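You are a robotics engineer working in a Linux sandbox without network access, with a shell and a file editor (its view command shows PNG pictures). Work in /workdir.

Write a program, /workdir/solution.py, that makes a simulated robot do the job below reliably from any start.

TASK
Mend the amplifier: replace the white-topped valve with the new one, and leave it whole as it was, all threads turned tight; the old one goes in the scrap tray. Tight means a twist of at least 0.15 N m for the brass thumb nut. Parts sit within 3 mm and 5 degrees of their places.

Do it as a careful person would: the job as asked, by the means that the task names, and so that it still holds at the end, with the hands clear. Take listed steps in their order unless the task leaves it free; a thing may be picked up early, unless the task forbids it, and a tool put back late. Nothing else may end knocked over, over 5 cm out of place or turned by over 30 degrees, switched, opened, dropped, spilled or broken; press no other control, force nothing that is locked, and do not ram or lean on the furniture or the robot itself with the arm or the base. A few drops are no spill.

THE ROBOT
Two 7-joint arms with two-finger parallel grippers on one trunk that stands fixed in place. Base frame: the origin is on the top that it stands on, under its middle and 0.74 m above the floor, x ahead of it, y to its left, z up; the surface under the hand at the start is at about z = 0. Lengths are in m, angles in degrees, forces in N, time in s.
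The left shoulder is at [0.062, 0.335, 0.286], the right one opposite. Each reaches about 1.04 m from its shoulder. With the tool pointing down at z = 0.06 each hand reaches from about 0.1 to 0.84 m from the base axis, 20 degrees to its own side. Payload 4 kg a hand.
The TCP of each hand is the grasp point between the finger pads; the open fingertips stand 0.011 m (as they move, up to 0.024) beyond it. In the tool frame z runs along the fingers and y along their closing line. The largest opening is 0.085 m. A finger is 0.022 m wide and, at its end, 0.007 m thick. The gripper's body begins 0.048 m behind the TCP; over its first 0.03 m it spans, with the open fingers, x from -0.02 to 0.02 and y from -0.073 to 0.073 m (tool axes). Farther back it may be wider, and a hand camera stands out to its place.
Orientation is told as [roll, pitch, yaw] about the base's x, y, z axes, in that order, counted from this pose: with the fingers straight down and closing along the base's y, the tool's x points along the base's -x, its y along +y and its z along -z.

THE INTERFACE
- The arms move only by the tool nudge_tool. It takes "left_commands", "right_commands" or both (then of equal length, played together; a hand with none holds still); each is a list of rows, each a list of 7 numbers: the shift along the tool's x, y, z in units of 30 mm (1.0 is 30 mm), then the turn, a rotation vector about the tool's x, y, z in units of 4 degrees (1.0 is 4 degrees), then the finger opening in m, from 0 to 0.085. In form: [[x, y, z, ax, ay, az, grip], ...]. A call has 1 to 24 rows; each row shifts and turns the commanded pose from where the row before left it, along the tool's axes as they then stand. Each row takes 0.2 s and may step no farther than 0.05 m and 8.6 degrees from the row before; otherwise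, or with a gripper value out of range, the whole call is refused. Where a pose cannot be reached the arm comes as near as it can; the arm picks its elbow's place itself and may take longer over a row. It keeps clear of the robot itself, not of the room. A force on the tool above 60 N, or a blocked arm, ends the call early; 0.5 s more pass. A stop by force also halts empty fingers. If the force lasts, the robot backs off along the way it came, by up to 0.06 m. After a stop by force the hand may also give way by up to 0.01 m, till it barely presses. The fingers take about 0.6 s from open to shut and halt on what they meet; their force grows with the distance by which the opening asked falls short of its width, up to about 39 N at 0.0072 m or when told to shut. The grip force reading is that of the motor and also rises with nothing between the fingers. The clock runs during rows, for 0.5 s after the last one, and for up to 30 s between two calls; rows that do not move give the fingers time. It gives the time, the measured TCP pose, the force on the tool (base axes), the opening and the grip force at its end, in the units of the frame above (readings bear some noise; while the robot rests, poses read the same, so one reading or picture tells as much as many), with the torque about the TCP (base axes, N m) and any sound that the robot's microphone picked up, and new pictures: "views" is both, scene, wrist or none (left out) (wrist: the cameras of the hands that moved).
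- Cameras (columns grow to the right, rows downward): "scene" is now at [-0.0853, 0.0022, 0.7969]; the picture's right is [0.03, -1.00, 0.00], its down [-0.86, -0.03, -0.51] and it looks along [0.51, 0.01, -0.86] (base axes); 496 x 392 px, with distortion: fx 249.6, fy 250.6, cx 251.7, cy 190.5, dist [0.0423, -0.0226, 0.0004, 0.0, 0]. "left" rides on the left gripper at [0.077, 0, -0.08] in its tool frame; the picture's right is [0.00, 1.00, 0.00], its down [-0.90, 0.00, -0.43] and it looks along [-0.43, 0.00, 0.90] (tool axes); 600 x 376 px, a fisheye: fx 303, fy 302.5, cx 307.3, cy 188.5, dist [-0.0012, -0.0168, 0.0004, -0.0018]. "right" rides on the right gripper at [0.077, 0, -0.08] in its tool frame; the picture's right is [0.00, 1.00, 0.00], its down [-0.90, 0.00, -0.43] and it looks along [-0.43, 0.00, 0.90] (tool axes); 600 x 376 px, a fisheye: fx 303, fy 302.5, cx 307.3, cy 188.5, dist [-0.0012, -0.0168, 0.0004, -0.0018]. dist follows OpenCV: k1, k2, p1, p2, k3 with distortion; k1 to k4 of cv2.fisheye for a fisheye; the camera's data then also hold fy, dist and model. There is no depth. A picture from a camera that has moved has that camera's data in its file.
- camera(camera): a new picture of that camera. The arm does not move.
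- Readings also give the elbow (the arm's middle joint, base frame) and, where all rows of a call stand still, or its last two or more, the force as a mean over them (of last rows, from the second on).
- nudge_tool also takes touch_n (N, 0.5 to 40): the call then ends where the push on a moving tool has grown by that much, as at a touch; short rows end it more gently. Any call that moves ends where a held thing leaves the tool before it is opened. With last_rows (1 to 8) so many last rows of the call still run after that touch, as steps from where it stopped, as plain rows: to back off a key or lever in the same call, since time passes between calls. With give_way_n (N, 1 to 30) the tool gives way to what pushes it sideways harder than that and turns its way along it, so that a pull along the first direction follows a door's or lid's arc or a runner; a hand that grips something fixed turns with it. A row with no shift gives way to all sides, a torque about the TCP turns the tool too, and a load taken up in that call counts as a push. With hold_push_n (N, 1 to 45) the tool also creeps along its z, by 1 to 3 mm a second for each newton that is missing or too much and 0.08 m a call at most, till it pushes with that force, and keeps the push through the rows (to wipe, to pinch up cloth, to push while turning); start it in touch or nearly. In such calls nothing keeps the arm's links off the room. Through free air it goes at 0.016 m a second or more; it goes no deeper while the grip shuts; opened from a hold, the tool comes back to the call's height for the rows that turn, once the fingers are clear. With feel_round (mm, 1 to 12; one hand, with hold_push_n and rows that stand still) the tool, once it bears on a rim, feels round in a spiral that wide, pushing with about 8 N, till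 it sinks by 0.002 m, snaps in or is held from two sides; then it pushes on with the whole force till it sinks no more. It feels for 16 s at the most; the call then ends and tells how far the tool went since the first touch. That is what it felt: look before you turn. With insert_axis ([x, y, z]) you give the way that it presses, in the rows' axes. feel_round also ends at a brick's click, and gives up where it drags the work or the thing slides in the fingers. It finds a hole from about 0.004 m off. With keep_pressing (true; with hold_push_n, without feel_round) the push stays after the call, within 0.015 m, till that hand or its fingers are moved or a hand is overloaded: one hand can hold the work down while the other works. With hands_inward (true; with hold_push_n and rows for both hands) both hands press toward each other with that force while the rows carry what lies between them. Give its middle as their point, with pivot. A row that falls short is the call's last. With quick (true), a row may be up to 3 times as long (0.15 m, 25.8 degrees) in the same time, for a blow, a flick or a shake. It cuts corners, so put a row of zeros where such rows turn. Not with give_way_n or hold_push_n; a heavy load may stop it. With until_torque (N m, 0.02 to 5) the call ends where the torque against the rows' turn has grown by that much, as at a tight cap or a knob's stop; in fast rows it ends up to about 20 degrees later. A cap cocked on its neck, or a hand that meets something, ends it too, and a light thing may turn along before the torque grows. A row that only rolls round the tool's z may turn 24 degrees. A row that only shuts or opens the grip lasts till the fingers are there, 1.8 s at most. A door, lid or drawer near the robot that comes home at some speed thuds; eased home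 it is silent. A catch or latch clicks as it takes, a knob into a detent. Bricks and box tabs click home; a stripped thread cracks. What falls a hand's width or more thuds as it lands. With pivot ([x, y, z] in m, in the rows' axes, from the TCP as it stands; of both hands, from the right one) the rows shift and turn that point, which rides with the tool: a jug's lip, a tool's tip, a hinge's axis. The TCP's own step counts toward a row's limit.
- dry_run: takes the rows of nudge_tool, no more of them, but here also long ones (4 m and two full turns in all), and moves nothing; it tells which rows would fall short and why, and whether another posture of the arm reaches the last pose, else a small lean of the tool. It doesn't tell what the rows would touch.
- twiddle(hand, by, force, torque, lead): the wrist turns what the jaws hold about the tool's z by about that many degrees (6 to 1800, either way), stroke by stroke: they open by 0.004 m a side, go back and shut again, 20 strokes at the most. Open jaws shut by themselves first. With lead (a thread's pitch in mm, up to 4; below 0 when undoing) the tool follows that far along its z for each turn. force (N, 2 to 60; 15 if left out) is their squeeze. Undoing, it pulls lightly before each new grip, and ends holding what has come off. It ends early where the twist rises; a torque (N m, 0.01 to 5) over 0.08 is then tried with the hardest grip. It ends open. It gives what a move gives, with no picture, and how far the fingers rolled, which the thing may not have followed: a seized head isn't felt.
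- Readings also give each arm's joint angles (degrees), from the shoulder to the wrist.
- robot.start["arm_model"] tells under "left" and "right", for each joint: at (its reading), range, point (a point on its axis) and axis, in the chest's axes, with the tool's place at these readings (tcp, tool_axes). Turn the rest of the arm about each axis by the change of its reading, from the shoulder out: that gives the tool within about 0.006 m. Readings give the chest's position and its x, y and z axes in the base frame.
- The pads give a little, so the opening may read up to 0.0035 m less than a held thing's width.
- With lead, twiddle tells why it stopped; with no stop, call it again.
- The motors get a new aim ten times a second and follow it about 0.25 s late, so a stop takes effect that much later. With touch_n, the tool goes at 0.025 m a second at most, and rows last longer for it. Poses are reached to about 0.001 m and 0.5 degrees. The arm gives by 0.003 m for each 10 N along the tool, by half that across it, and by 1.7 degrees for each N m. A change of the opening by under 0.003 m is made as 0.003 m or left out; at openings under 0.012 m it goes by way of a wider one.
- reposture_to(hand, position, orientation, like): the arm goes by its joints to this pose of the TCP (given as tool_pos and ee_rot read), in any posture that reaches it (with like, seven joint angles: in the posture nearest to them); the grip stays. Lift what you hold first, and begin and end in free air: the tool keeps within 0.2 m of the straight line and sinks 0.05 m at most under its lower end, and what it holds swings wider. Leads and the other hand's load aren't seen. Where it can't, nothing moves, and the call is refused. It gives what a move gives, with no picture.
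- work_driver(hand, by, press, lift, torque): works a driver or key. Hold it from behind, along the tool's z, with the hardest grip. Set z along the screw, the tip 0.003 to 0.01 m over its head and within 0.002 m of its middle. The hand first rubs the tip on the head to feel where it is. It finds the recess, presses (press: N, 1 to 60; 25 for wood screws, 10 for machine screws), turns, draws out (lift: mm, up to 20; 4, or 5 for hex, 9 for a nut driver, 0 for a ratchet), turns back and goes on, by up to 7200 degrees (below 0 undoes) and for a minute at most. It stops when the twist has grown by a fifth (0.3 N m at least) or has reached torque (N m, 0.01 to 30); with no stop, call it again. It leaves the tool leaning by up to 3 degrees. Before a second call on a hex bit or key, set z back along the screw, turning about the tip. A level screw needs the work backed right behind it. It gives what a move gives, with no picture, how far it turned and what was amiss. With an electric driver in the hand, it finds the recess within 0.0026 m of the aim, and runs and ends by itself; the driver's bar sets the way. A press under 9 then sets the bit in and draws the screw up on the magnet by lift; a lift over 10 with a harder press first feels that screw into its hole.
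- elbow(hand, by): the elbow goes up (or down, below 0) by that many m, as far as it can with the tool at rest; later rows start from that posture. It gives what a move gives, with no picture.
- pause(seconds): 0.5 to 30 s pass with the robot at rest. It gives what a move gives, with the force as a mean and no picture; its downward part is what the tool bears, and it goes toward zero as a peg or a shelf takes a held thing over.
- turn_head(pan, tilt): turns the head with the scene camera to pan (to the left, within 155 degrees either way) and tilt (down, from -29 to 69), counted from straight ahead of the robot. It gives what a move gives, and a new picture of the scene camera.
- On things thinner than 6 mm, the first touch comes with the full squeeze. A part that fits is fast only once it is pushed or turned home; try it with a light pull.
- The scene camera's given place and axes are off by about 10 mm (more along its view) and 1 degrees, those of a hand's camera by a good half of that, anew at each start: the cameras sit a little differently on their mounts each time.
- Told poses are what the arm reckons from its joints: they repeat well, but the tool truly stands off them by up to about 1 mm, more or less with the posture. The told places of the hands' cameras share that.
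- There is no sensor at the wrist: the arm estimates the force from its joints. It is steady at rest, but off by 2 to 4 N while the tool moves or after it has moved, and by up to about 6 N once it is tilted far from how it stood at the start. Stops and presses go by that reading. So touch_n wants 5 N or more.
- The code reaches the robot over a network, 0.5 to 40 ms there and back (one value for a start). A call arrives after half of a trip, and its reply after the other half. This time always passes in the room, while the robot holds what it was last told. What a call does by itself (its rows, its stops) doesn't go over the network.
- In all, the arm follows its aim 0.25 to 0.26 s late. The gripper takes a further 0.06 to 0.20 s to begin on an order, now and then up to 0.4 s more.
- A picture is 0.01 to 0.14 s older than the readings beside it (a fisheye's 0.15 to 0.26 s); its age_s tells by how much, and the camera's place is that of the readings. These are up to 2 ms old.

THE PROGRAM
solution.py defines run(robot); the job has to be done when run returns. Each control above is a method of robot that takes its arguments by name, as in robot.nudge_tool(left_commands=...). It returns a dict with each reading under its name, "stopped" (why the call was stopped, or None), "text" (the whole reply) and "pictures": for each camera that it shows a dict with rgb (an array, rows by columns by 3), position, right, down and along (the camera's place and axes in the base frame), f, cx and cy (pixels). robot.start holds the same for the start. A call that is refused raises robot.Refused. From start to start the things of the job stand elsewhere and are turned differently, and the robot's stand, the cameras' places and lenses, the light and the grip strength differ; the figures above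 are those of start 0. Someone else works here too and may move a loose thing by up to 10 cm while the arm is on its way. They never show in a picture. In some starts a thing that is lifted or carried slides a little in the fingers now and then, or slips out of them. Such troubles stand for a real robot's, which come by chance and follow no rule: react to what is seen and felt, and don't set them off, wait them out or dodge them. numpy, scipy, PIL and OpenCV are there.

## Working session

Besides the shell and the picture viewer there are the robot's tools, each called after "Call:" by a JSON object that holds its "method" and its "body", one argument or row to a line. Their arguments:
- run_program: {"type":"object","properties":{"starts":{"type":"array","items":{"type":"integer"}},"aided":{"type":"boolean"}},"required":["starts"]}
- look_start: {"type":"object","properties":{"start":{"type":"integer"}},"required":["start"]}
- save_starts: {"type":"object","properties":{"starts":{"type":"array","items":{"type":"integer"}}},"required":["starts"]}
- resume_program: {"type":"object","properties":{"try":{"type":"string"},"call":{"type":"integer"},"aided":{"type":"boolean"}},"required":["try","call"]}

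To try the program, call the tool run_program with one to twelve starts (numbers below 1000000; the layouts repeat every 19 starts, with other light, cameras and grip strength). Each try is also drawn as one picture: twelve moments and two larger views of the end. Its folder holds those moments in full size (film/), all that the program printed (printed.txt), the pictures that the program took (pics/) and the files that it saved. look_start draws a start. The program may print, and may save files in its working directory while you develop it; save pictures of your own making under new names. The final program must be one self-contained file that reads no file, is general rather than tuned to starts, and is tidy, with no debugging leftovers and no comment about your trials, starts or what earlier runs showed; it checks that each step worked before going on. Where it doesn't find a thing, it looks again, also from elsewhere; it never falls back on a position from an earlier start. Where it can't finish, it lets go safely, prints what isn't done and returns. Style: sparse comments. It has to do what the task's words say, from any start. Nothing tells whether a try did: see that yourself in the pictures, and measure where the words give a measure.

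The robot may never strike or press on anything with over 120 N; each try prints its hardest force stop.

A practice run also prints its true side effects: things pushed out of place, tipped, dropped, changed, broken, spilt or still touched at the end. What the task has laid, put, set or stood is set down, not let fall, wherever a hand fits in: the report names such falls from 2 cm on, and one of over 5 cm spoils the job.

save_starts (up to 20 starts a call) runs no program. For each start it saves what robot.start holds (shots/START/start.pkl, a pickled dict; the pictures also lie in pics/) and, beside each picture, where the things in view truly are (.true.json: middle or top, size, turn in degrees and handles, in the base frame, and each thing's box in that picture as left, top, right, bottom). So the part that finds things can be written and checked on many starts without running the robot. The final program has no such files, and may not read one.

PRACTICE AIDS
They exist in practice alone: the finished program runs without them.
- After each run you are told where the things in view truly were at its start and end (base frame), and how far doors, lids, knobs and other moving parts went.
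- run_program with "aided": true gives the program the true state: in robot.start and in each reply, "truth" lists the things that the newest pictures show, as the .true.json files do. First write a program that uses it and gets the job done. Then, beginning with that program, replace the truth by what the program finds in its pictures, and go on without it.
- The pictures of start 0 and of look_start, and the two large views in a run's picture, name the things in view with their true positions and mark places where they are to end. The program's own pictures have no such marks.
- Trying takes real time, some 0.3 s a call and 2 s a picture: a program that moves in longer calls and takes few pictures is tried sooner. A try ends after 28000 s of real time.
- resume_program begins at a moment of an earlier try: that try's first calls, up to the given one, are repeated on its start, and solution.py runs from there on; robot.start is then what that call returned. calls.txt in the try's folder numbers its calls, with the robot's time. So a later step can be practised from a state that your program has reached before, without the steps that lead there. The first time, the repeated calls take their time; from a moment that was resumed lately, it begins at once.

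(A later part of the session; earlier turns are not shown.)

```bash
cd /workdir && cat dev/arm.py
```

```text
# ---------------------------------------------------------------- arms

DOWN = np.diag([-1.0, 1.0, -1.0])
WIDE = 0.085
HAND_LENGTH, UPPER_ARM, FOREARM = 0.3095, 0.4208, 0.3143
READY, PARKED = [50, -3, 0, 108, 0, 75], [20, -28, 0, 48, 0, 105]

Load = namedtuple('Load', 'name thing width')


class Trouble(Exception):
    pass


def require(condition, complaint):
    if not condition:
        raise Trouble(complaint)


def turn_between(A, B):
    return Rot.from_matrix(A.T @ B).as_rotvec(degrees=True)


def angle_between(A, B):
    return np.linalg.norm(turn_between(A, B))


class Chain:
    def __init__(self, model, origin, chest_axes):
        chest = np.array(chest_axes).T
        self.at, self.limit = np.array(model['at']), np.array(model['range'])
        self.point = np.array(model['point']) @ chest.T + origin
        self.axis = unit(np.array(model['axis']) @ chest.T)
        self.tcp, self.tool = chest @ model['tcp'] + origin, chest @ np.array(model['tool_axes']).T
        self.shoulder = self.point[1]
        self.roll_sign = np.sign(self.axis[6] @ self.tool[:, 2])

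    def forward(self, q):
        R, t, points, directions = np.eye(3), np.zeros(3), [], []
        turns = Rot.from_rotvec(self.axis * np.radians(q - self.at)[:, None]).as_matrix()
        for p, a, T in zip(self.point, self.axis, turns):
            points.append(R @ p + t)
            directions.append(R @ a)
            R, t = R @ T, t + R @ (p - T @ p)
        return R @ self.tcp + t, R @ self.tool, np.array(points), np.array(directions)

    def posture(self, p, R):
        """The elbow-up joint angles nearest to the pose, and their ease: below 0 out of reach, 1 well within it."""
        w = p - HAND_LENGTH * R[:, 2] - self.shoulder
        span = np.linalg.norm(w)
        d = np.clip(span, 0.26, 0.722)
        lean = np.arccos(w[2] / span) - np.arccos((UPPER_ARM**2 + d * d - FOREARM**2) / (2 * UPPER_ARM * d))
        bend = np.pi - np.arccos((UPPER_ARM**2 + FOREARM**2 - d * d) / (2 * UPPER_ARM * FOREARM))
        q = np.array([heading(w) * np.sign(self.axis[0, 2]), np.degrees(lean), 0, np.degrees(bend), 0, 0, 0])
        _, straight, _, a = self.forward(q)
        B = np.column_stack([a[4], a[5], np.cross(a[4], a[5])])
        q[4:] = Rot.from_matrix(B.T @ R @ straight.T @ B).as_euler('XYX', degrees=True) * [1, 1, np.sign(a[4] @ a[6])]
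        return q, min(1, (0.722 - span) / 0.04, (span - 0.26) / 0.04, (150 - abs(q[4])) / 30,
                      (q[5] - 8) / 15, (113 - q[5]) / 15, (168 - abs(q[6])) / 35)


class Link:
    def __init__(self, robot):
        self.robot, self.state, self.snaps = robot, dict(robot.start), 0
        self.arms = Arm(self, 'left'), Arm(self, 'right')
        self.posts = [Post(np.zeros(3), 0.04)] + [Post(arm.chain.point[0], 0.06) for arm in self.arms]

    def away(self, p):
        """The place nearest to p where a hand can turn freely beside the robot's posts."""
        for post in self.posts:
            p = p + unit((p - post.p) * [1, 1, 0]) * max(0.11 - post.distance(p[None])[0], 0)
        return p

    def call(self, name, **arguments):
        try:
            reply = getattr(self.robot, name)(**arguments)
        except self.robot.Refused as refusal:
            raise Trouble(f'{name} was refused: {refusal}') from None
        self.state.update(reply)
        self.snaps += any(line.startswith('heard') and 'snap' in line for line in reply['text'].splitlines())
        for arm in self.arms:
            if arm.load and not arm.holding:
                raise Trouble(f'the {arm.load.name} slipped out of the {arm.side} hand')
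        return reply


class Arm:
    def __init__(self, link, side):
        start = link.state
        self.link, self.side, self.camera = link, side, Camera()
        self.chain = Chain(start['arm_model'][side], np.array(start['chest position']), start['chest axes'])
        self.grip, self.load = WIDE, None
        self.sync()

    def read(self, name):
        return np.array(self.link.state[f'{self.side}_{name}'])

    @property
    def p(self):
        return self.read('tool_pos')

    @property
    def R(self):
        return Rot.from_euler('xyz', self.read('ee_rot'), degrees=True).as_matrix() @ DOWN

    @property
    def q(self):
        return self.read('joint angles')

    @property
    def gap(self):
        return float(self.read('finger_gap'))

    @property
    def parked(self):
        return self.p[2] > 0.6

    @property
    def holding(self):
        return self.load is not None and self.gap > self.load.width - 0.008

    @property
    def carried(self):
        return self.load.thing.carried(self.p, self.R)

    def placing(self, place):
        """The hand's pose with its load at that place."""
        R = place.R @ self.load.thing.R.T
        return place.p - R @ self.load.thing.p, R

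    def sync(self):
        self.aim_p, self.aim_R = self.p, self.R

    def ease(self, p, R):
        return self.chain.posture(p, R)[1]

    def rolled(self, p, R, wrist):
        """R rolled about the fingers so that the last joint stands at this angle."""
        return R @ rot(UP, (wrist - self.chain.posture(p, R)[0][6]) * self.chain.roll_sign)

    def leaned(self, p, R):
        """R leaned toward or away from the shoulder by as little as brings p within reach."""
        across = unit(np.cross(p - self.chain.shoulder, UP))
        options = [rot(across, sign * deg) @ R for deg in range(0, 45, 4) for sign in (1, -1)]
        return next((T for T in options if self.ease(p, T) > 0.2), R)

    def upright(self, p, wrist=0.0):
        return self.rolled(p, self.leaned(p, self.rolled(p, DOWN, 0.0)), wrist)

    def follow(self, poses, **options):
        """Runs the tool through the poses; returns why it stopped, or None."""
        for first in range(0, len(poses), 24):
            rows = []
            for p, R in poses[first:first + 24]:
                step = np.r_[self.aim_R.T @ (p - self.aim_p) / 0.03, turn_between(self.aim_R, R) / 4, self.grip]
                rows.append(step.tolist())
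                self.aim_p, self.aim_R = p, R
            stopped = self.link.call('nudge_tool', **{f'{self.side}_commands': rows}, **options)['stopped']
            if stopped or 'hold_push_n' in options:
                self.sync()
            if stopped:
                return stopped
        return None

    def line(self, p, R=None, step=0.04, **options):
        turn = turn_between(self.aim_R, self.aim_R if R is None else R)
        n = int(max(np.linalg.norm(p - self.aim_p) / step, np.linalg.norm(turn) / 8.4)) + 1
        shares = np.arange(1, n + 1) / n
        return self.follow([(self.aim_p + s * (p - self.aim_p), self.aim_R @ rot(turn, s)) for s in shares], **options)

    def arrive(self, p, R, within):
        for _ in range(3):
            if np.linalg.norm(self.p - p) < within and angle_between(self.R, R) < 600 * within:
                return
            self.sync()
            if self.line(p, R):
                break
        if np.linalg.norm(self.p - p) > within + 0.002 or angle_between(self.R, R) > 600 * within + 1:
            self.sync()
            raise Trouble(f'the {self.side} hand did not get where it was sent')

    def move(self, p, R=None, step=0.04, within=0.003):
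        R = self.aim_R if R is None else R
        stopped = self.line(p, R, step)
        require(not stopped, stopped)
        self.arrive(p, R, within)

    def path(self, p, R):
        """Poses along the straight line to p, turning the way that the wrist joints allow."""
        start, goal = self.chain.posture(self.aim_p, self.aim_R)[0], self.chain.posture(p, R)[0]
        start[4:] = self.q[4:] + wrap(start[4:] - self.q[4:])
        turns = [self.chain.forward(q)[1] for q in np.linspace(start, goal, 21)]
        fastest = 20 * max(angle_between(A, B) for A, B in zip(turns, turns[1:]))
        n = int(max(np.linalg.norm(p - self.aim_p) / 0.04, fastest / 7.8)) + 1
        places, postures = np.linspace(self.aim_p, p, n + 1)[1:], np.linspace(start, goal, n + 1)[1:]
        return [(at, self.chain.forward(q)[1]) for at, q in zip(places, postures)]

    def travel(self, p, R, within=0.003):
        stopped = self.follow(self.path(p, R))
        require(not stopped, stopped)
        self.arrive(p, R, within)

    def swing(self, joints, wrist):
        """Goes by the joints into the posture."""
        q = np.r_[joints, np.clip(wrist, -150, 150)]
        p, R = self.chain.forward(q)[:2]
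        angles = Rot.from_matrix(R @ DOWN).as_euler('xyz', degrees=True)
        stopped = self.link.call('reposture_to', hand=self.side, position=p.tolist(), orientation=angles.tolist(),
                                 like=q.tolist())['stopped']
        self.sync()
        require(not stopped, stopped)

    def rise(self, z):
        """Goes up to no less than z, and out from beside a post."""
        above = np.r_[self.aim_p[:2], max(z, self.aim_p[2])]
        for p in (above, self.link.away(above)):
            if np.linalg.norm(p - self.aim_p) > 0.004:
                self.move(p, self.leaned(p, self.aim_R), step=0.025, within=0.015)

    def cross(self, p, R, z=0.21, within=0.003):
        """Goes up, over at no less than z, and down to the pose."""
        above = np.r_[p[:2], max(z, p[2])]
        clear = self.link.away(above)
        goal = self.chain.posture(clear + 0.04 * UP, self.leaned(clear + 0.04 * UP, R))[0]
        if self.parked:
            self.swing(READY, self.q[6] + np.clip(goal[6] - self.q[6], -60, 60))
        self.rise(z)
        twisted = abs(self.q[2]) > 60 and all(arm is self or arm.parked for arm in self.link.arms)
        if twisted or min(self.ease(*pose) for pose in self.path(clear, self.leaned(clear, R))) < 0:
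            self.rise(z + 0.04)
            try:
                self.swing(goal[:6], goal[6])
            except Trouble:
                self.rise(0.3)
                self.swing(READY, self.q[6])
                self.swing(goal[:6], goal[6])
        for stage, onward in ((clear, above), (above, p)):
            if np.linalg.norm(stage - onward) > 0.001:
                self.travel(stage, self.leaned(stage, R), within=0.02)
        self.travel(p, R, within)

    def park(self):
        if not self.parked:
            self.rise(0.26)
            self.swing(READY, self.q[6])
            self.swing(PARKED, self.q[6])

    def wait(self, rows=1, **options):
        return self.follow([(self.aim_p, self.aim_R)] * rows, **options)

    def spin(self, deg, advance=0.0, **options):
        n = int(abs(deg) / 11.7) + 1
        p, R = self.aim_p, self.aim_R
        return self.follow([(p + s * advance * R[:, 2], R @ rot(UP, s * deg)) for s in np.arange(1, n + 1) / n], **options)

    def feel(self, p, step=0.002, force=7):
        """Goes toward p till something is touched, and tells whether it was."""
        for attempt in range(5):
            before = self.p
            if not self.line(p, step=step, touch_n=force):
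                return False
            if attempt and np.linalg.norm(self.p - before) < 0.0015:
                break
        return True

    def open(self, gap):
        self.load = None
        if self.grip != gap:
            self.grip = gap
            self.wait()

    def shut(self, width):
        self.grip = 0.0
        self.wait()
        require(abs(self.gap - width) < 0.002, f'the {self.side} hand shut to {self.gap:.4f} m instead of {width} m')

    def take(self, name, thing, width):
        """Shuts on the thing, which the jaws centre and square up between them."""
        self.shut(width)
        held = thing.relative(self.p, self.R)
        middle = held.middle * [1, 0, 1]
        if abs(held.R[1, 2]) < 0.7:
            held.R = axes(held.R[:, 2] * [1, 0, 1], held.R[:, 0])
        held.p += middle - held.middle
        self.load = Load(name, held, width)

    def back_off(self, by, step=0.015):
        self.move(self.aim_p - by * self.aim_R[:, 2], step=step, within=0.01)

    def picture(self):
        self.link.call('pause', seconds=0.5)
        return View(self.link.call('camera', camera=self.side)['pictures'][self.side], self.camera)

    def look(self):
        view = self.picture()
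        view.hide_hand(self.p, self.R, self.gap)
        return view.without([self.carried]) if self.load else view
```

```bash
cd /workdir && sed -n '1,420p' dev/job.py
```

```text
# ---------------------------------------------------------------- the job

HAND = np.vstack([lattice(part, 0.015) for part in (
    PALM, box((-0.04, 0.04), (-0.04, 0.04), (-0.078, -0.35)), box((0.04, 0.1), (-0.025, 0.025), (-0.062, -0.2)))])
BASE_GRIP, GLASS_GRIP, GRIP_DEPTH = 0.024, 0.0664, 0.013
NUT_DEPTH, NUT_GRIP, CAGE_GRIP = 0.02, 0.0265, 0.0815
NUT_OPENING, CAGE_OPENING, VALVE_OPENING, PASSING_OPENING = 0.038, 0.068, 0.044, 0.056
STROKE, TIGHT = 264, 0.23
VALVE_MEETING, NUT_MEETING = np.array([0.33, 0.0, 0.25]), np.array([0.37, 0.0, 0.28])
ATTEMPTS = 6


@functools.lru_cache(None)
def hand_points(*gaps):
    return np.vstack([lattice(part, 0.006) for gap in gaps for part in finger_boxes(gap)] + [HAND])


def clearance(points, things):
    return min(thing.distance(points).min() for thing in things)


def base_grasp(valve):
    """The hand's pose on the base of a valve whose x axis points at the hand, the camera on the side of the pins."""
    R = axes(-valve.R[:, 0], -valve.R[:, 2])
    return valve.at([0, 0, BASE_GRIP]) - GRIP_DEPTH * R[:, 2], R


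def laid_valve(middle, way):
    return new_valve(middle - VALVE_MIDDLE * way, axes(way, UP))


def by_top(load):
    return load.thing.R[2, 2] < -0.9


def by_base(load):
    return load.width == BASE_WIDTH and load.thing.R[0, 2] < 0


class Job:
    def __init__(self, robot):
        self.link = Link(robot)
        self.left, self.right = self.link.arms
        self.board = self.amp = self.socket = self.cage_grip = None
        self.loose = {}
        self.nut_out = 0.0
        self.tried_socket = False

    def other(self, arm):
        return self.right if arm is self.left else self.left

    def use(self, arm):
        self.other(arm).park()
        return arm

    def scout(self):
        return self.use(self.right if self.left.parked and not self.right.parked else self.left)

    @property
    def holder(self):
        return next((arm for arm in self.link.arms if arm.load), None)

    def fixtures(self):
        """The robot's own posts, the block on the board and the leaflet behind it."""
        return self.link.posts + [
            Thing([], self.board.at([-0.064, -0.2, 0]), self.board.R, bulk=[box((-0.022, 0.022), (-0.022, 0.022), (0, 0.025))]),
            Thing([], self.board.at([0.145, 0, 0]), self.board.R @ rot(Y, 25), bulk=[box((0, 0.02), (-0.26, 0.26), (0, 0.3))])]

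    def supports(self):
        """The board, the amplifier and, unless it stands aside, the cage on it."""
        return [self.board, self.amp] + [self.seated_cage()] * ('cage' not in self.loose)

    def obstacles(self, but=None):
        return self.fixtures() + self.supports()[1:] + [thing for name, thing in self.loose.items() if name != but]

    # ---- looking

    def survey(self):
        picture = self.link.state['pictures'].get('scene')
        for pan in (0, 30, -30, None):
            self.board = picture and spot_board(View(picture, Camera()))
            if self.board or pan is None:
                break
            picture = self.link.call('turn_head', pan=pan, tilt=62)['pictures']['scene']
        require(self.board, 'the parts board was not found')
        for arm in self.link.arms:
            if not arm.parked:
                side = np.sign(arm.chain.shoulder[1])
                arm.move(np.array([min(arm.p[0], 0.3), side * max(side * arm.p[1], 0.15), 0.34]), within=0.02)
        views = self.calibrate(self.use(self.right)) + self.calibrate(self.use(self.left))
        for name, end in itertools.product(('tray', 'new valve'), (0.24, -0.24)):
            place = self.board.at([-0.06, end, 0])
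            found = name not in self.loose and self.spot(name, sorted(views, key=lambda view: apart(view.t, place))[:4], place)
            if found:
                self.loose[name] = found

    def calibrate(self, arm):
        """Finds how the hand's camera really sits by fitting the board, the chassis and the nut from all round."""
        arm.camera.mount = np.zeros(6)
        centre, views, poses = self.amp or self.board, [], []
        for wrist, y, z in ((0, 0, 0.28), (135, 0, 0.22), (45, 0.12, 0.26), (45, -0.12, 0.26), (-45, 0, 0.22),
                            (-135, -0.12, 0.26), (-135, 0.12, 0.26)):
            p = centre.at([0 if self.amp else -0.02, y, z])
            arm.cross(p, arm.upright(p, wrist), within=0.02)
            views.append(arm.picture())
            poses.append((arm.p, arm.R, arm.gap))
        fit(views, [self.board], (30, 20, 10, 5), arm.camera)
        balance(arm.camera, views, self.board)
        guesses = [spot_amplifier(view, centre.p, centre.yaw) for view in views]
        options = [guess for guess in guesses + [self.amp] if guess]
        for option in options:
            fit(views, [option], (20, 12, 6, 3))
        self.amp = best_borne_out(views, options, centre.p, 0.15)
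        require(self.amp, 'the amplifier was not found')
        fit(views, [self.board, self.amp], (10, 5), arm.camera)
        balance(arm.camera, views, self.board)
        nut = new_nut(self.amp.at([0, 0, CAGE_TOP]))
        support = fit(views, [self.board, self.amp, nut], camera=arm.camera)
        note('calibrate', list(support.values()), self.amp.p, self.amp.yaw, nut.p, arm.camera.mount)
        require(support[BOARD] > 120 and support[CHASSIS] > 120 and support[NUT] > 30, 'the camera could not be checked')
        for view, pose in zip(views, poses):
            view.hide_hand(*pose)
        return views

    def look_round(self, arm, place, z=0.21, wrists=(90, -90)):
        """Views of the place from above, by default from two opposite sides."""
        p = np.r_[place[:2], max(z, 0.245) if arm.load else z]
        out = (p - arm.chain.shoulder) * [1, 1, 0]
        p = self.link.away(p + unit(out) * (np.clip(np.linalg.norm(out), 0.27, 0.62) - np.linalg.norm(out)))
        views = []
        for wrist in sorted(wrists, key=lambda wrist: abs(wrist - arm.q[6])):
            arm.cross(p, arm.upright(p, wrist), p[2], within=0.02)
            views.append(arm.look())
        return views

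    def sight_amplifier(self, arm):
        """Fits the amplifier anew, and follows it if it has been moved."""
        for _ in range(4):
            before = self.amp
            views = self.look_round(arm, before.p)
            guesses = [before, spot_amplifier(views[-1], before.p, before.yaw)]
            found = best_borne_out(views, fits_round(views, guesses, 0.006), before.middle, 0.15)
            self.amp = found or before
            if found and apart(found.p, before.p) < 0.015:
                fit(views, [found], (3, 2.5))
                note('amp', self.amp.p, self.amp.yaw, np.array([round(borne_out([view], self.amp), 2) for view in views]))
                return views
        raise Trouble('the amplifier was not found')

    def spot(self, name, views, near):
        """The loose thing as these views show it near that place, or None."""
        known = self.loose.get(name)
        if name == 'nut':
            others = self.fixtures() + [thing for other, thing in self.loose.items() if other != name]
            return spot_nut([view.without(others) for view in views], near, self.supports())
        views = [view.without(self.obstacles(name)) for view in views]
        if name == 'tray':
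            guesses = [spot_tray(view, near) for view in views] + [known]
            return best_borne_out(views, fits_round(views, guesses, 0.01), near, 0.35)
        if name == 'cage':
            guesses = [spot_cage(view, near, self.board) for view in views] + [known and known.p[2] < 0.015 and known]
            return best_borne_out(views, fits_round(views, guesses, 0.012), near, 0.4)
        valve = spot_valve(views, near, self.board)
        if valve:
            note('top level', name, top_level(views, valve))
        return valve

    def search(self, arm, name):
        """Finds a loose thing from above, where it was last or else anywhere round the board."""
        known = self.loose.get(name)
        ring = ((-0.06, -0.2), (-0.06, 0.2), (-0.14, 0), (0.07, -0.2), (0.07, 0.2), (-0.02, -0.36), (-0.02, 0.36), (0, 0))
        places = [self.board.at([x, y, 0]) for x, y in ring]
        if known:
            places = sorted(places + [known.middle], key=lambda place: apart(place, known.middle))
        for place in places:
            for _ in range(3):
                found = self.spot(name, self.look_round(arm, place), place)
                if found is None:
                    break
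                self.loose[name] = found
                if apart(found.middle, place) < CLOSE:
                    note('found', name, found.middle, found.yaw, heading(found.R[:, 2]), known and np.r_[known.middle, known.yaw])
                    return found
                place = found.middle
        raise Trouble(f'the {name} was not found')

    def free_spot(self, arm, size, tool_z, ends):
        """The place on the bare board with most room for something of this size."""
        footprint = lattice(box((-size[0] / 2, size[0] / 2), (-size[1] / 2, size[1] / 2), (0,)), 0.012) @ self.board.R.T
        for end in ends:
            centre = self.board.at([0.05, end * 0.2, BOARD_TOP])
            grid, colours, shown = self.look_round(arm, centre + 0.025 * X, 0.24, (0,))[0].plan(centre, 0.2, 0.004)
            bare = cv2.medianBlur(((is_board(colours) > 0.5) & shown).astype(np.uint8), 5)
            room = cv2.distanceTransform(bare, cv2.DIST_L2, 3) * 0.004
            options = []
            for p in grid[20:-20:2, 20:-20:2].reshape(-1, 3):
                cells = np.round((p + footprint - grid[0, 0]) / 0.004).astype(int)
                options.append((room[cells[:, 0], cells[:, 1]].min(), tuple(p)))
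            for margin, p in sorted(options, reverse=True):
                p, at = np.array(p), np.r_[p[:2], tool_z]
                if margin > 0.008 and arm.ease(at, arm.rolled(at, DOWN, 0)) > 0 and self.amp.distance(at[None]) > 0.06:
                    return p
        raise Trouble('no room was found on the board')

    # ---- picking up and setting down

    def reach_for(self, arm, p, R, opening, clear, name):
        """Brings the open hand from that far back down onto its grasp, feeling its way."""
        arm.open(opening)
        arm.cross(p - clear * R[:, 2], R, within=0.001)
        require(not arm.feel(p, 0.005), f'the fingers met something beside the {name}')

    def best_pose(self, name, arms, options):
        """Of the (cost, p, R, width, opening), the cheapest once tight room and a strained posture count too, with its arm."""
        obstacles, least, best = self.obstacles(name), np.inf, None
        for cost, p, R, *gaps in sorted(options, key=lambda option: option[0]):
            if cost >= least:
                break
            hand = p + hand_points(*gaps) @ R.T
            if (hand[:, 2] < floor_under(hand, self.board)).any():
                continue
            low = hand[:, 2] < p[2] + 0.025
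            room = min(clearance(hand[low], obstacles) / 0.004, clearance(hand[~low], obstacles) / 0.012, 1)
            for arm in arms if room > 0 else ():
                ease = min(arm.ease(p, R), arm.ease(p - 0.04 * R[:, 2], R))
                total = cost + 5 * (1 - room) ** 2 + 2 * (1 - ease) + 0.3 * arm.parked
                if ease > 0 and total < least:
                    least, best = total, (arm, p, R, *gaps)
        note('best pose', name, least, best and (best[0].side, best[1], best[2][:, 2], heading(best[2][:, 0]), best[3]))
        return best

    def pick_up(self, name, arm, p, R, width, opening):
        self.reach_for(self.use(arm), p, R, opening, 0.04, name)
        require(still_there(arm.look(), self.loose[name]), f'the {name} is not where it was')
        arm.take(name, self.loose[name], width)
        del self.loose[name]

    def touch_down(self, arm, p, R, z=0.21):
        arm.cross(p + 0.045 * UP, R, z)
        if not arm.feel(p + 0.006 * UP, 0.005):
            arm.feel(p - 0.015 * UP, 0.0015)
        require(abs(arm.p[2] - p[2]) < 0.014, f'something is in the way of the {arm.load.name}')

    def set_down(self, arm, place, p, R, opening, z=0.21):
        self.touch_down(arm, p, R, z)
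        place.p[:2] += (arm.p - p)[:2]
        self.loose[arm.load.name] = place
        arm.open(opening)
        arm.back_off(0.06)

    def lying_place(self, arm, middle, way):
        """How to lay the held valve there, whichever way round is easier on the arm and clearer of other things."""
        points, obstacles = hand_points(VALVE_OPENING), self.obstacles('tray')

        def merit(place):
            p, R = arm.placing(place)
            return min(arm.ease(p, R), clearance(p + points @ R.T, obstacles) / 0.01)

        place = max((laid_valve(middle, sign * way) for sign in (1, -1)), key=merit)
        note('lying place', merit(place), place.middle)
        require(arm.ease(*arm.placing(place)) > 0, f'the place for the {arm.load.name} is out of reach')
        return place

    def put_aside(self, arm, spot=None):
        """Sets what the hand holds down on the bare board."""
        name = arm.load.name
        if name == 'nut':
            spot = self.nut_spot(arm) if spot is None else spot
            self.set_down(arm, new_nut(spot), *self.nut_release(arm, spot))
        elif name == 'cage':
            place = new_cage(self.cage_spot(arm) if spot is None else spot, self.board.yaw)
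            self.set_down(arm, place, place.at([0, 0, CAGE_GRIP]), place.R @ self.cage_grip, CAGE_OPENING, 0.255)
        else:
            arm = self.hold_level()
            spot = self.free_spot(arm, (0.06, 0.095), 0.04, (-1, 1))
            place = self.lying_place(arm, spot + BASE_WIDTH / 2 * UP, self.board.R[:, 1])
            self.set_down(arm, place, *arm.placing(place), BASE_WIDTH + 0.008, 0.24)

    # ---- the nut

    def nut_on_stud(self, views):
        nut = new_nut(self.amp.at([0, 0, CAGE_TOP + NUT_PITCH * self.nut_out]))
        nut.free = [0, 1, 2]
        fit(views, [nut])
        note('nut', nut.p, borne_out(views, nut), borne_out(views, new_nut(nut.p, NUT_FACE)))
        return nut if borne_out(views, new_nut(nut.p, NUT_FACE)) > 0.45 and apart(nut.p, self.amp.p) < 0.004 else None

    def stud_grasp(self, arm, roll):
        p = self.amp.at([0, 0, CAGE_TOP + NUT_GRIP + NUT_PITCH * self.nut_out])
        return p, arm.rolled(p, DOWN, roll * arm.chain.roll_sign)

    def nut_grasp(self, nut):
        """By its rim and from straight above where there is room, else aslant or, if it is on edge, by its faces."""
        flat, options = nut.R[2, 2] > 0.7, []
        for yaw in range(0, 360, 15 if flat else 90):
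            width, straight = NUT_HEIGHT if yaw % 180 and not flat else NUT_WIDTH, rot(UP, heading(nut.R[:, 2]) + yaw) @ DOWN
            base = 3 * (width == NUT_HEIGHT) + abs(self.left.chain.posture(nut.middle + NUT_DEPTH * UP, straight)[0][6]) / 300
            for pitch, shift, shy in itertools.product(range(-36, 37, 12), np.linspace(-0.006, 0.006, 7), (0, 0.003)):
                R = straight @ rot(Y, pitch)
                cost = base + abs(pitch) / 15 + 200 * abs(shift) + 400 * shy
                options.append((cost, nut.middle + R @ [shift, 0, -NUT_DEPTH - shy], R, width, width + NUT_OPENING - NUT_WIDTH))
        return self.best_pose('nut', self.link.arms, options)

    def nut_release(self, arm, spot):
        """The hand's pose that lays the nut on the spot as flat as the grip allows."""
        options = []
        for wrist, pitch in itertools.product(range(-120, 121, 30), range(-48, 49, 6)):
            R = arm.rolled(spot + NUT_GRIP * UP, DOWN, wrist) @ rot(Y, pitch)
            nut = arm.load.thing.carried(np.zeros(3), R)
            cost = np.degrees(np.arccos(min(abs(nut.R[2, 2]), 1))) / 10 + abs(pitch) / 100 + abs(wrist) / 300
            options.append((cost, spot - np.r_[nut.middle[:2], nut.at(NUT_BODY.vertices)[:, 2].min()], R, NUT_OPENING))
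        release = self.best_pose('nut', [arm], options)
        require(release, 'no way was found to set the nut down')
        return release[1:]

    def nut_spot(self, arm):
        return self.free_spot(arm, (0.05, 0.05), 0.035, (-1, 1))

    def take_nut(self):
        """Unscrews it, or picks it up where it lies, for which the cage may have to come off."""
        nut = self.nut_on_stud(self.sight_amplifier(self.use(self.left)))
        if nut:
            self.loose.pop('nut', None)
            return self.unscrew(self.left, nut)
        grasp = self.nut_grasp(self.search(self.left, 'nut'))
        if grasp is None and 'cage' not in self.loose:
            require(all(map(self.attempt, (self.remove_cage, self.remove_nut, self.refit_cage))), 'the nut is shut in')
            grasp = self.nut_grasp(self.search(self.left, 'nut'))
        require(grasp, 'no way was found to take the nut')
        self.pick_up('nut', *grasp)

    def unscrew(self, arm, nut):
        self.amp.p[:2] = nut.p[:2]
        self.reach_for(arm, *self.stud_grasp(arm, STROKE / 2), NUT_OPENING, 0.035, 'nut')
        for _ in range(14):
            arm.arrive(*self.stud_grasp(arm, STROKE / 2), 0.0012)
            arm.take('nut', new_nut(arm.p - NUT_GRIP * UP), NUT_WIDTH)
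            self.nut_out = min(self.nut_out + STROKE / 360, NUT_TURNS)
            if self.nut_out == NUT_TURNS:
                arm.line(arm.aim_p + 0.001 * UP)
            arm.spin(-STROKE, -NUT_PITCH * STROKE / 360)
            if self.nut_out == NUT_TURNS and self.lifts_off(arm):
                return
            arm.open(NUT_OPENING)
            arm.spin(STROKE)
        raise Trouble('the nut did not come off')

    def lifts_off(self, arm):
        """Pulls lightly at the nut, and takes it off the stud unless the thread holds it."""
        if arm.feel(arm.aim_p + 0.008 * UP, 0.001):
            return False
        arm.back_off(0.02, 0.006)
        return True

    def remove_nut(self):
        arm = self.use(self.holder or self.left)
        spot = self.nut_spot(arm)
        if not arm.load:
            self.take_nut()
        self.put_aside(self.holder, spot if arm.load else None)

    def turn_over(self, giver):
        """Passes the nut to the other hand, which takes it from the opposite side."""
        taker, way = self.other(giver), -np.sign(giver.chain.shoulder[1]) * Y
        giver.cross(NUT_MEETING - NUT_DEPTH * way, axes(way, UP + X), 0.28, within=0.001)
        nut = giver.carried
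        self.reach_for(taker, nut.middle + NUT_DEPTH * way, axes(-way, UP - X), NUT_OPENING, 0.06, 'nut')
        taker.take('nut', nut, NUT_WIDTH)
        giver.open(NUT_OPENING)
        giver.back_off(0.07)

    def start_nut(self, arm):
        """Tells whether the thread has taken the nut, which it does with only one of its faces down."""
        self.nut_out = NUT_TURNS
        self.sight_amplifier(arm)
        p, R = self.stud_grasp(arm, -STROKE / 2)
        arm.travel(p + 0.035 * UP, R)
        arm.move(p + 0.018 * UP, R, step=0.01, within=0.0006)
        arm.feel(p - 0.005 * UP, 0.0015, 6)
        if arm.p[2] > p[2] + 0.007:
            arm.wait(2, hold_push_n=6, feel_round=4)
        require(arm.p[2] < p[2] + 0.007, 'the nut does not go onto the stud')
        arm.spin(STROKE, hold_push_n=4)
        if self.lifts_off(arm):
            return False
        self.nut_out -= STROKE / 360
        arm.open(NUT_OPENING)
        return True

    def tighten(self, arm):
        rose = False
        for _ in range(12):
            arm.travel(*self.stud_grasp(arm, 0), 0.0012)
            reply = self.link.call('twiddle', hand=arm.side, by=540, force=30, torque=TIGHT, lead=1000 * NUT_PITCH)
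            arm.sync()
            arm.grip, rolled = arm.gap, abs(reply['fingers rolled'])
            self.nut_out = max(self.nut_out - rolled / 360, 0)
            rose, before = 'rose' in (reply['stopped'] or ''), rose
            if rose and before and rolled < 45:
                break
        else:
            raise Trouble('the nut did not come tight')
        note('nut out', self.nut_out)
        self.nut_out = 0.0
        arm.shut(NUT_WIDTH)
        arm.spin(20)
        arm.open(NUT_OPENING)
        arm.back_off(0.04)
        nut = self.nut_on_stud(self.sight_amplifier(arm))
        require(nut and nut.p[2] < CAGE_TOP + 0.0032, 'the nut is not down on the cage')

    def refit_nut(self):
        require('cage' not in self.loose, 'the cage is not on the amplifier')
        for _ in range(6):
            if self.holder:
                self.put_aside(self.use(self.holder))
            self.take_nut()
            arm = self.holder
```

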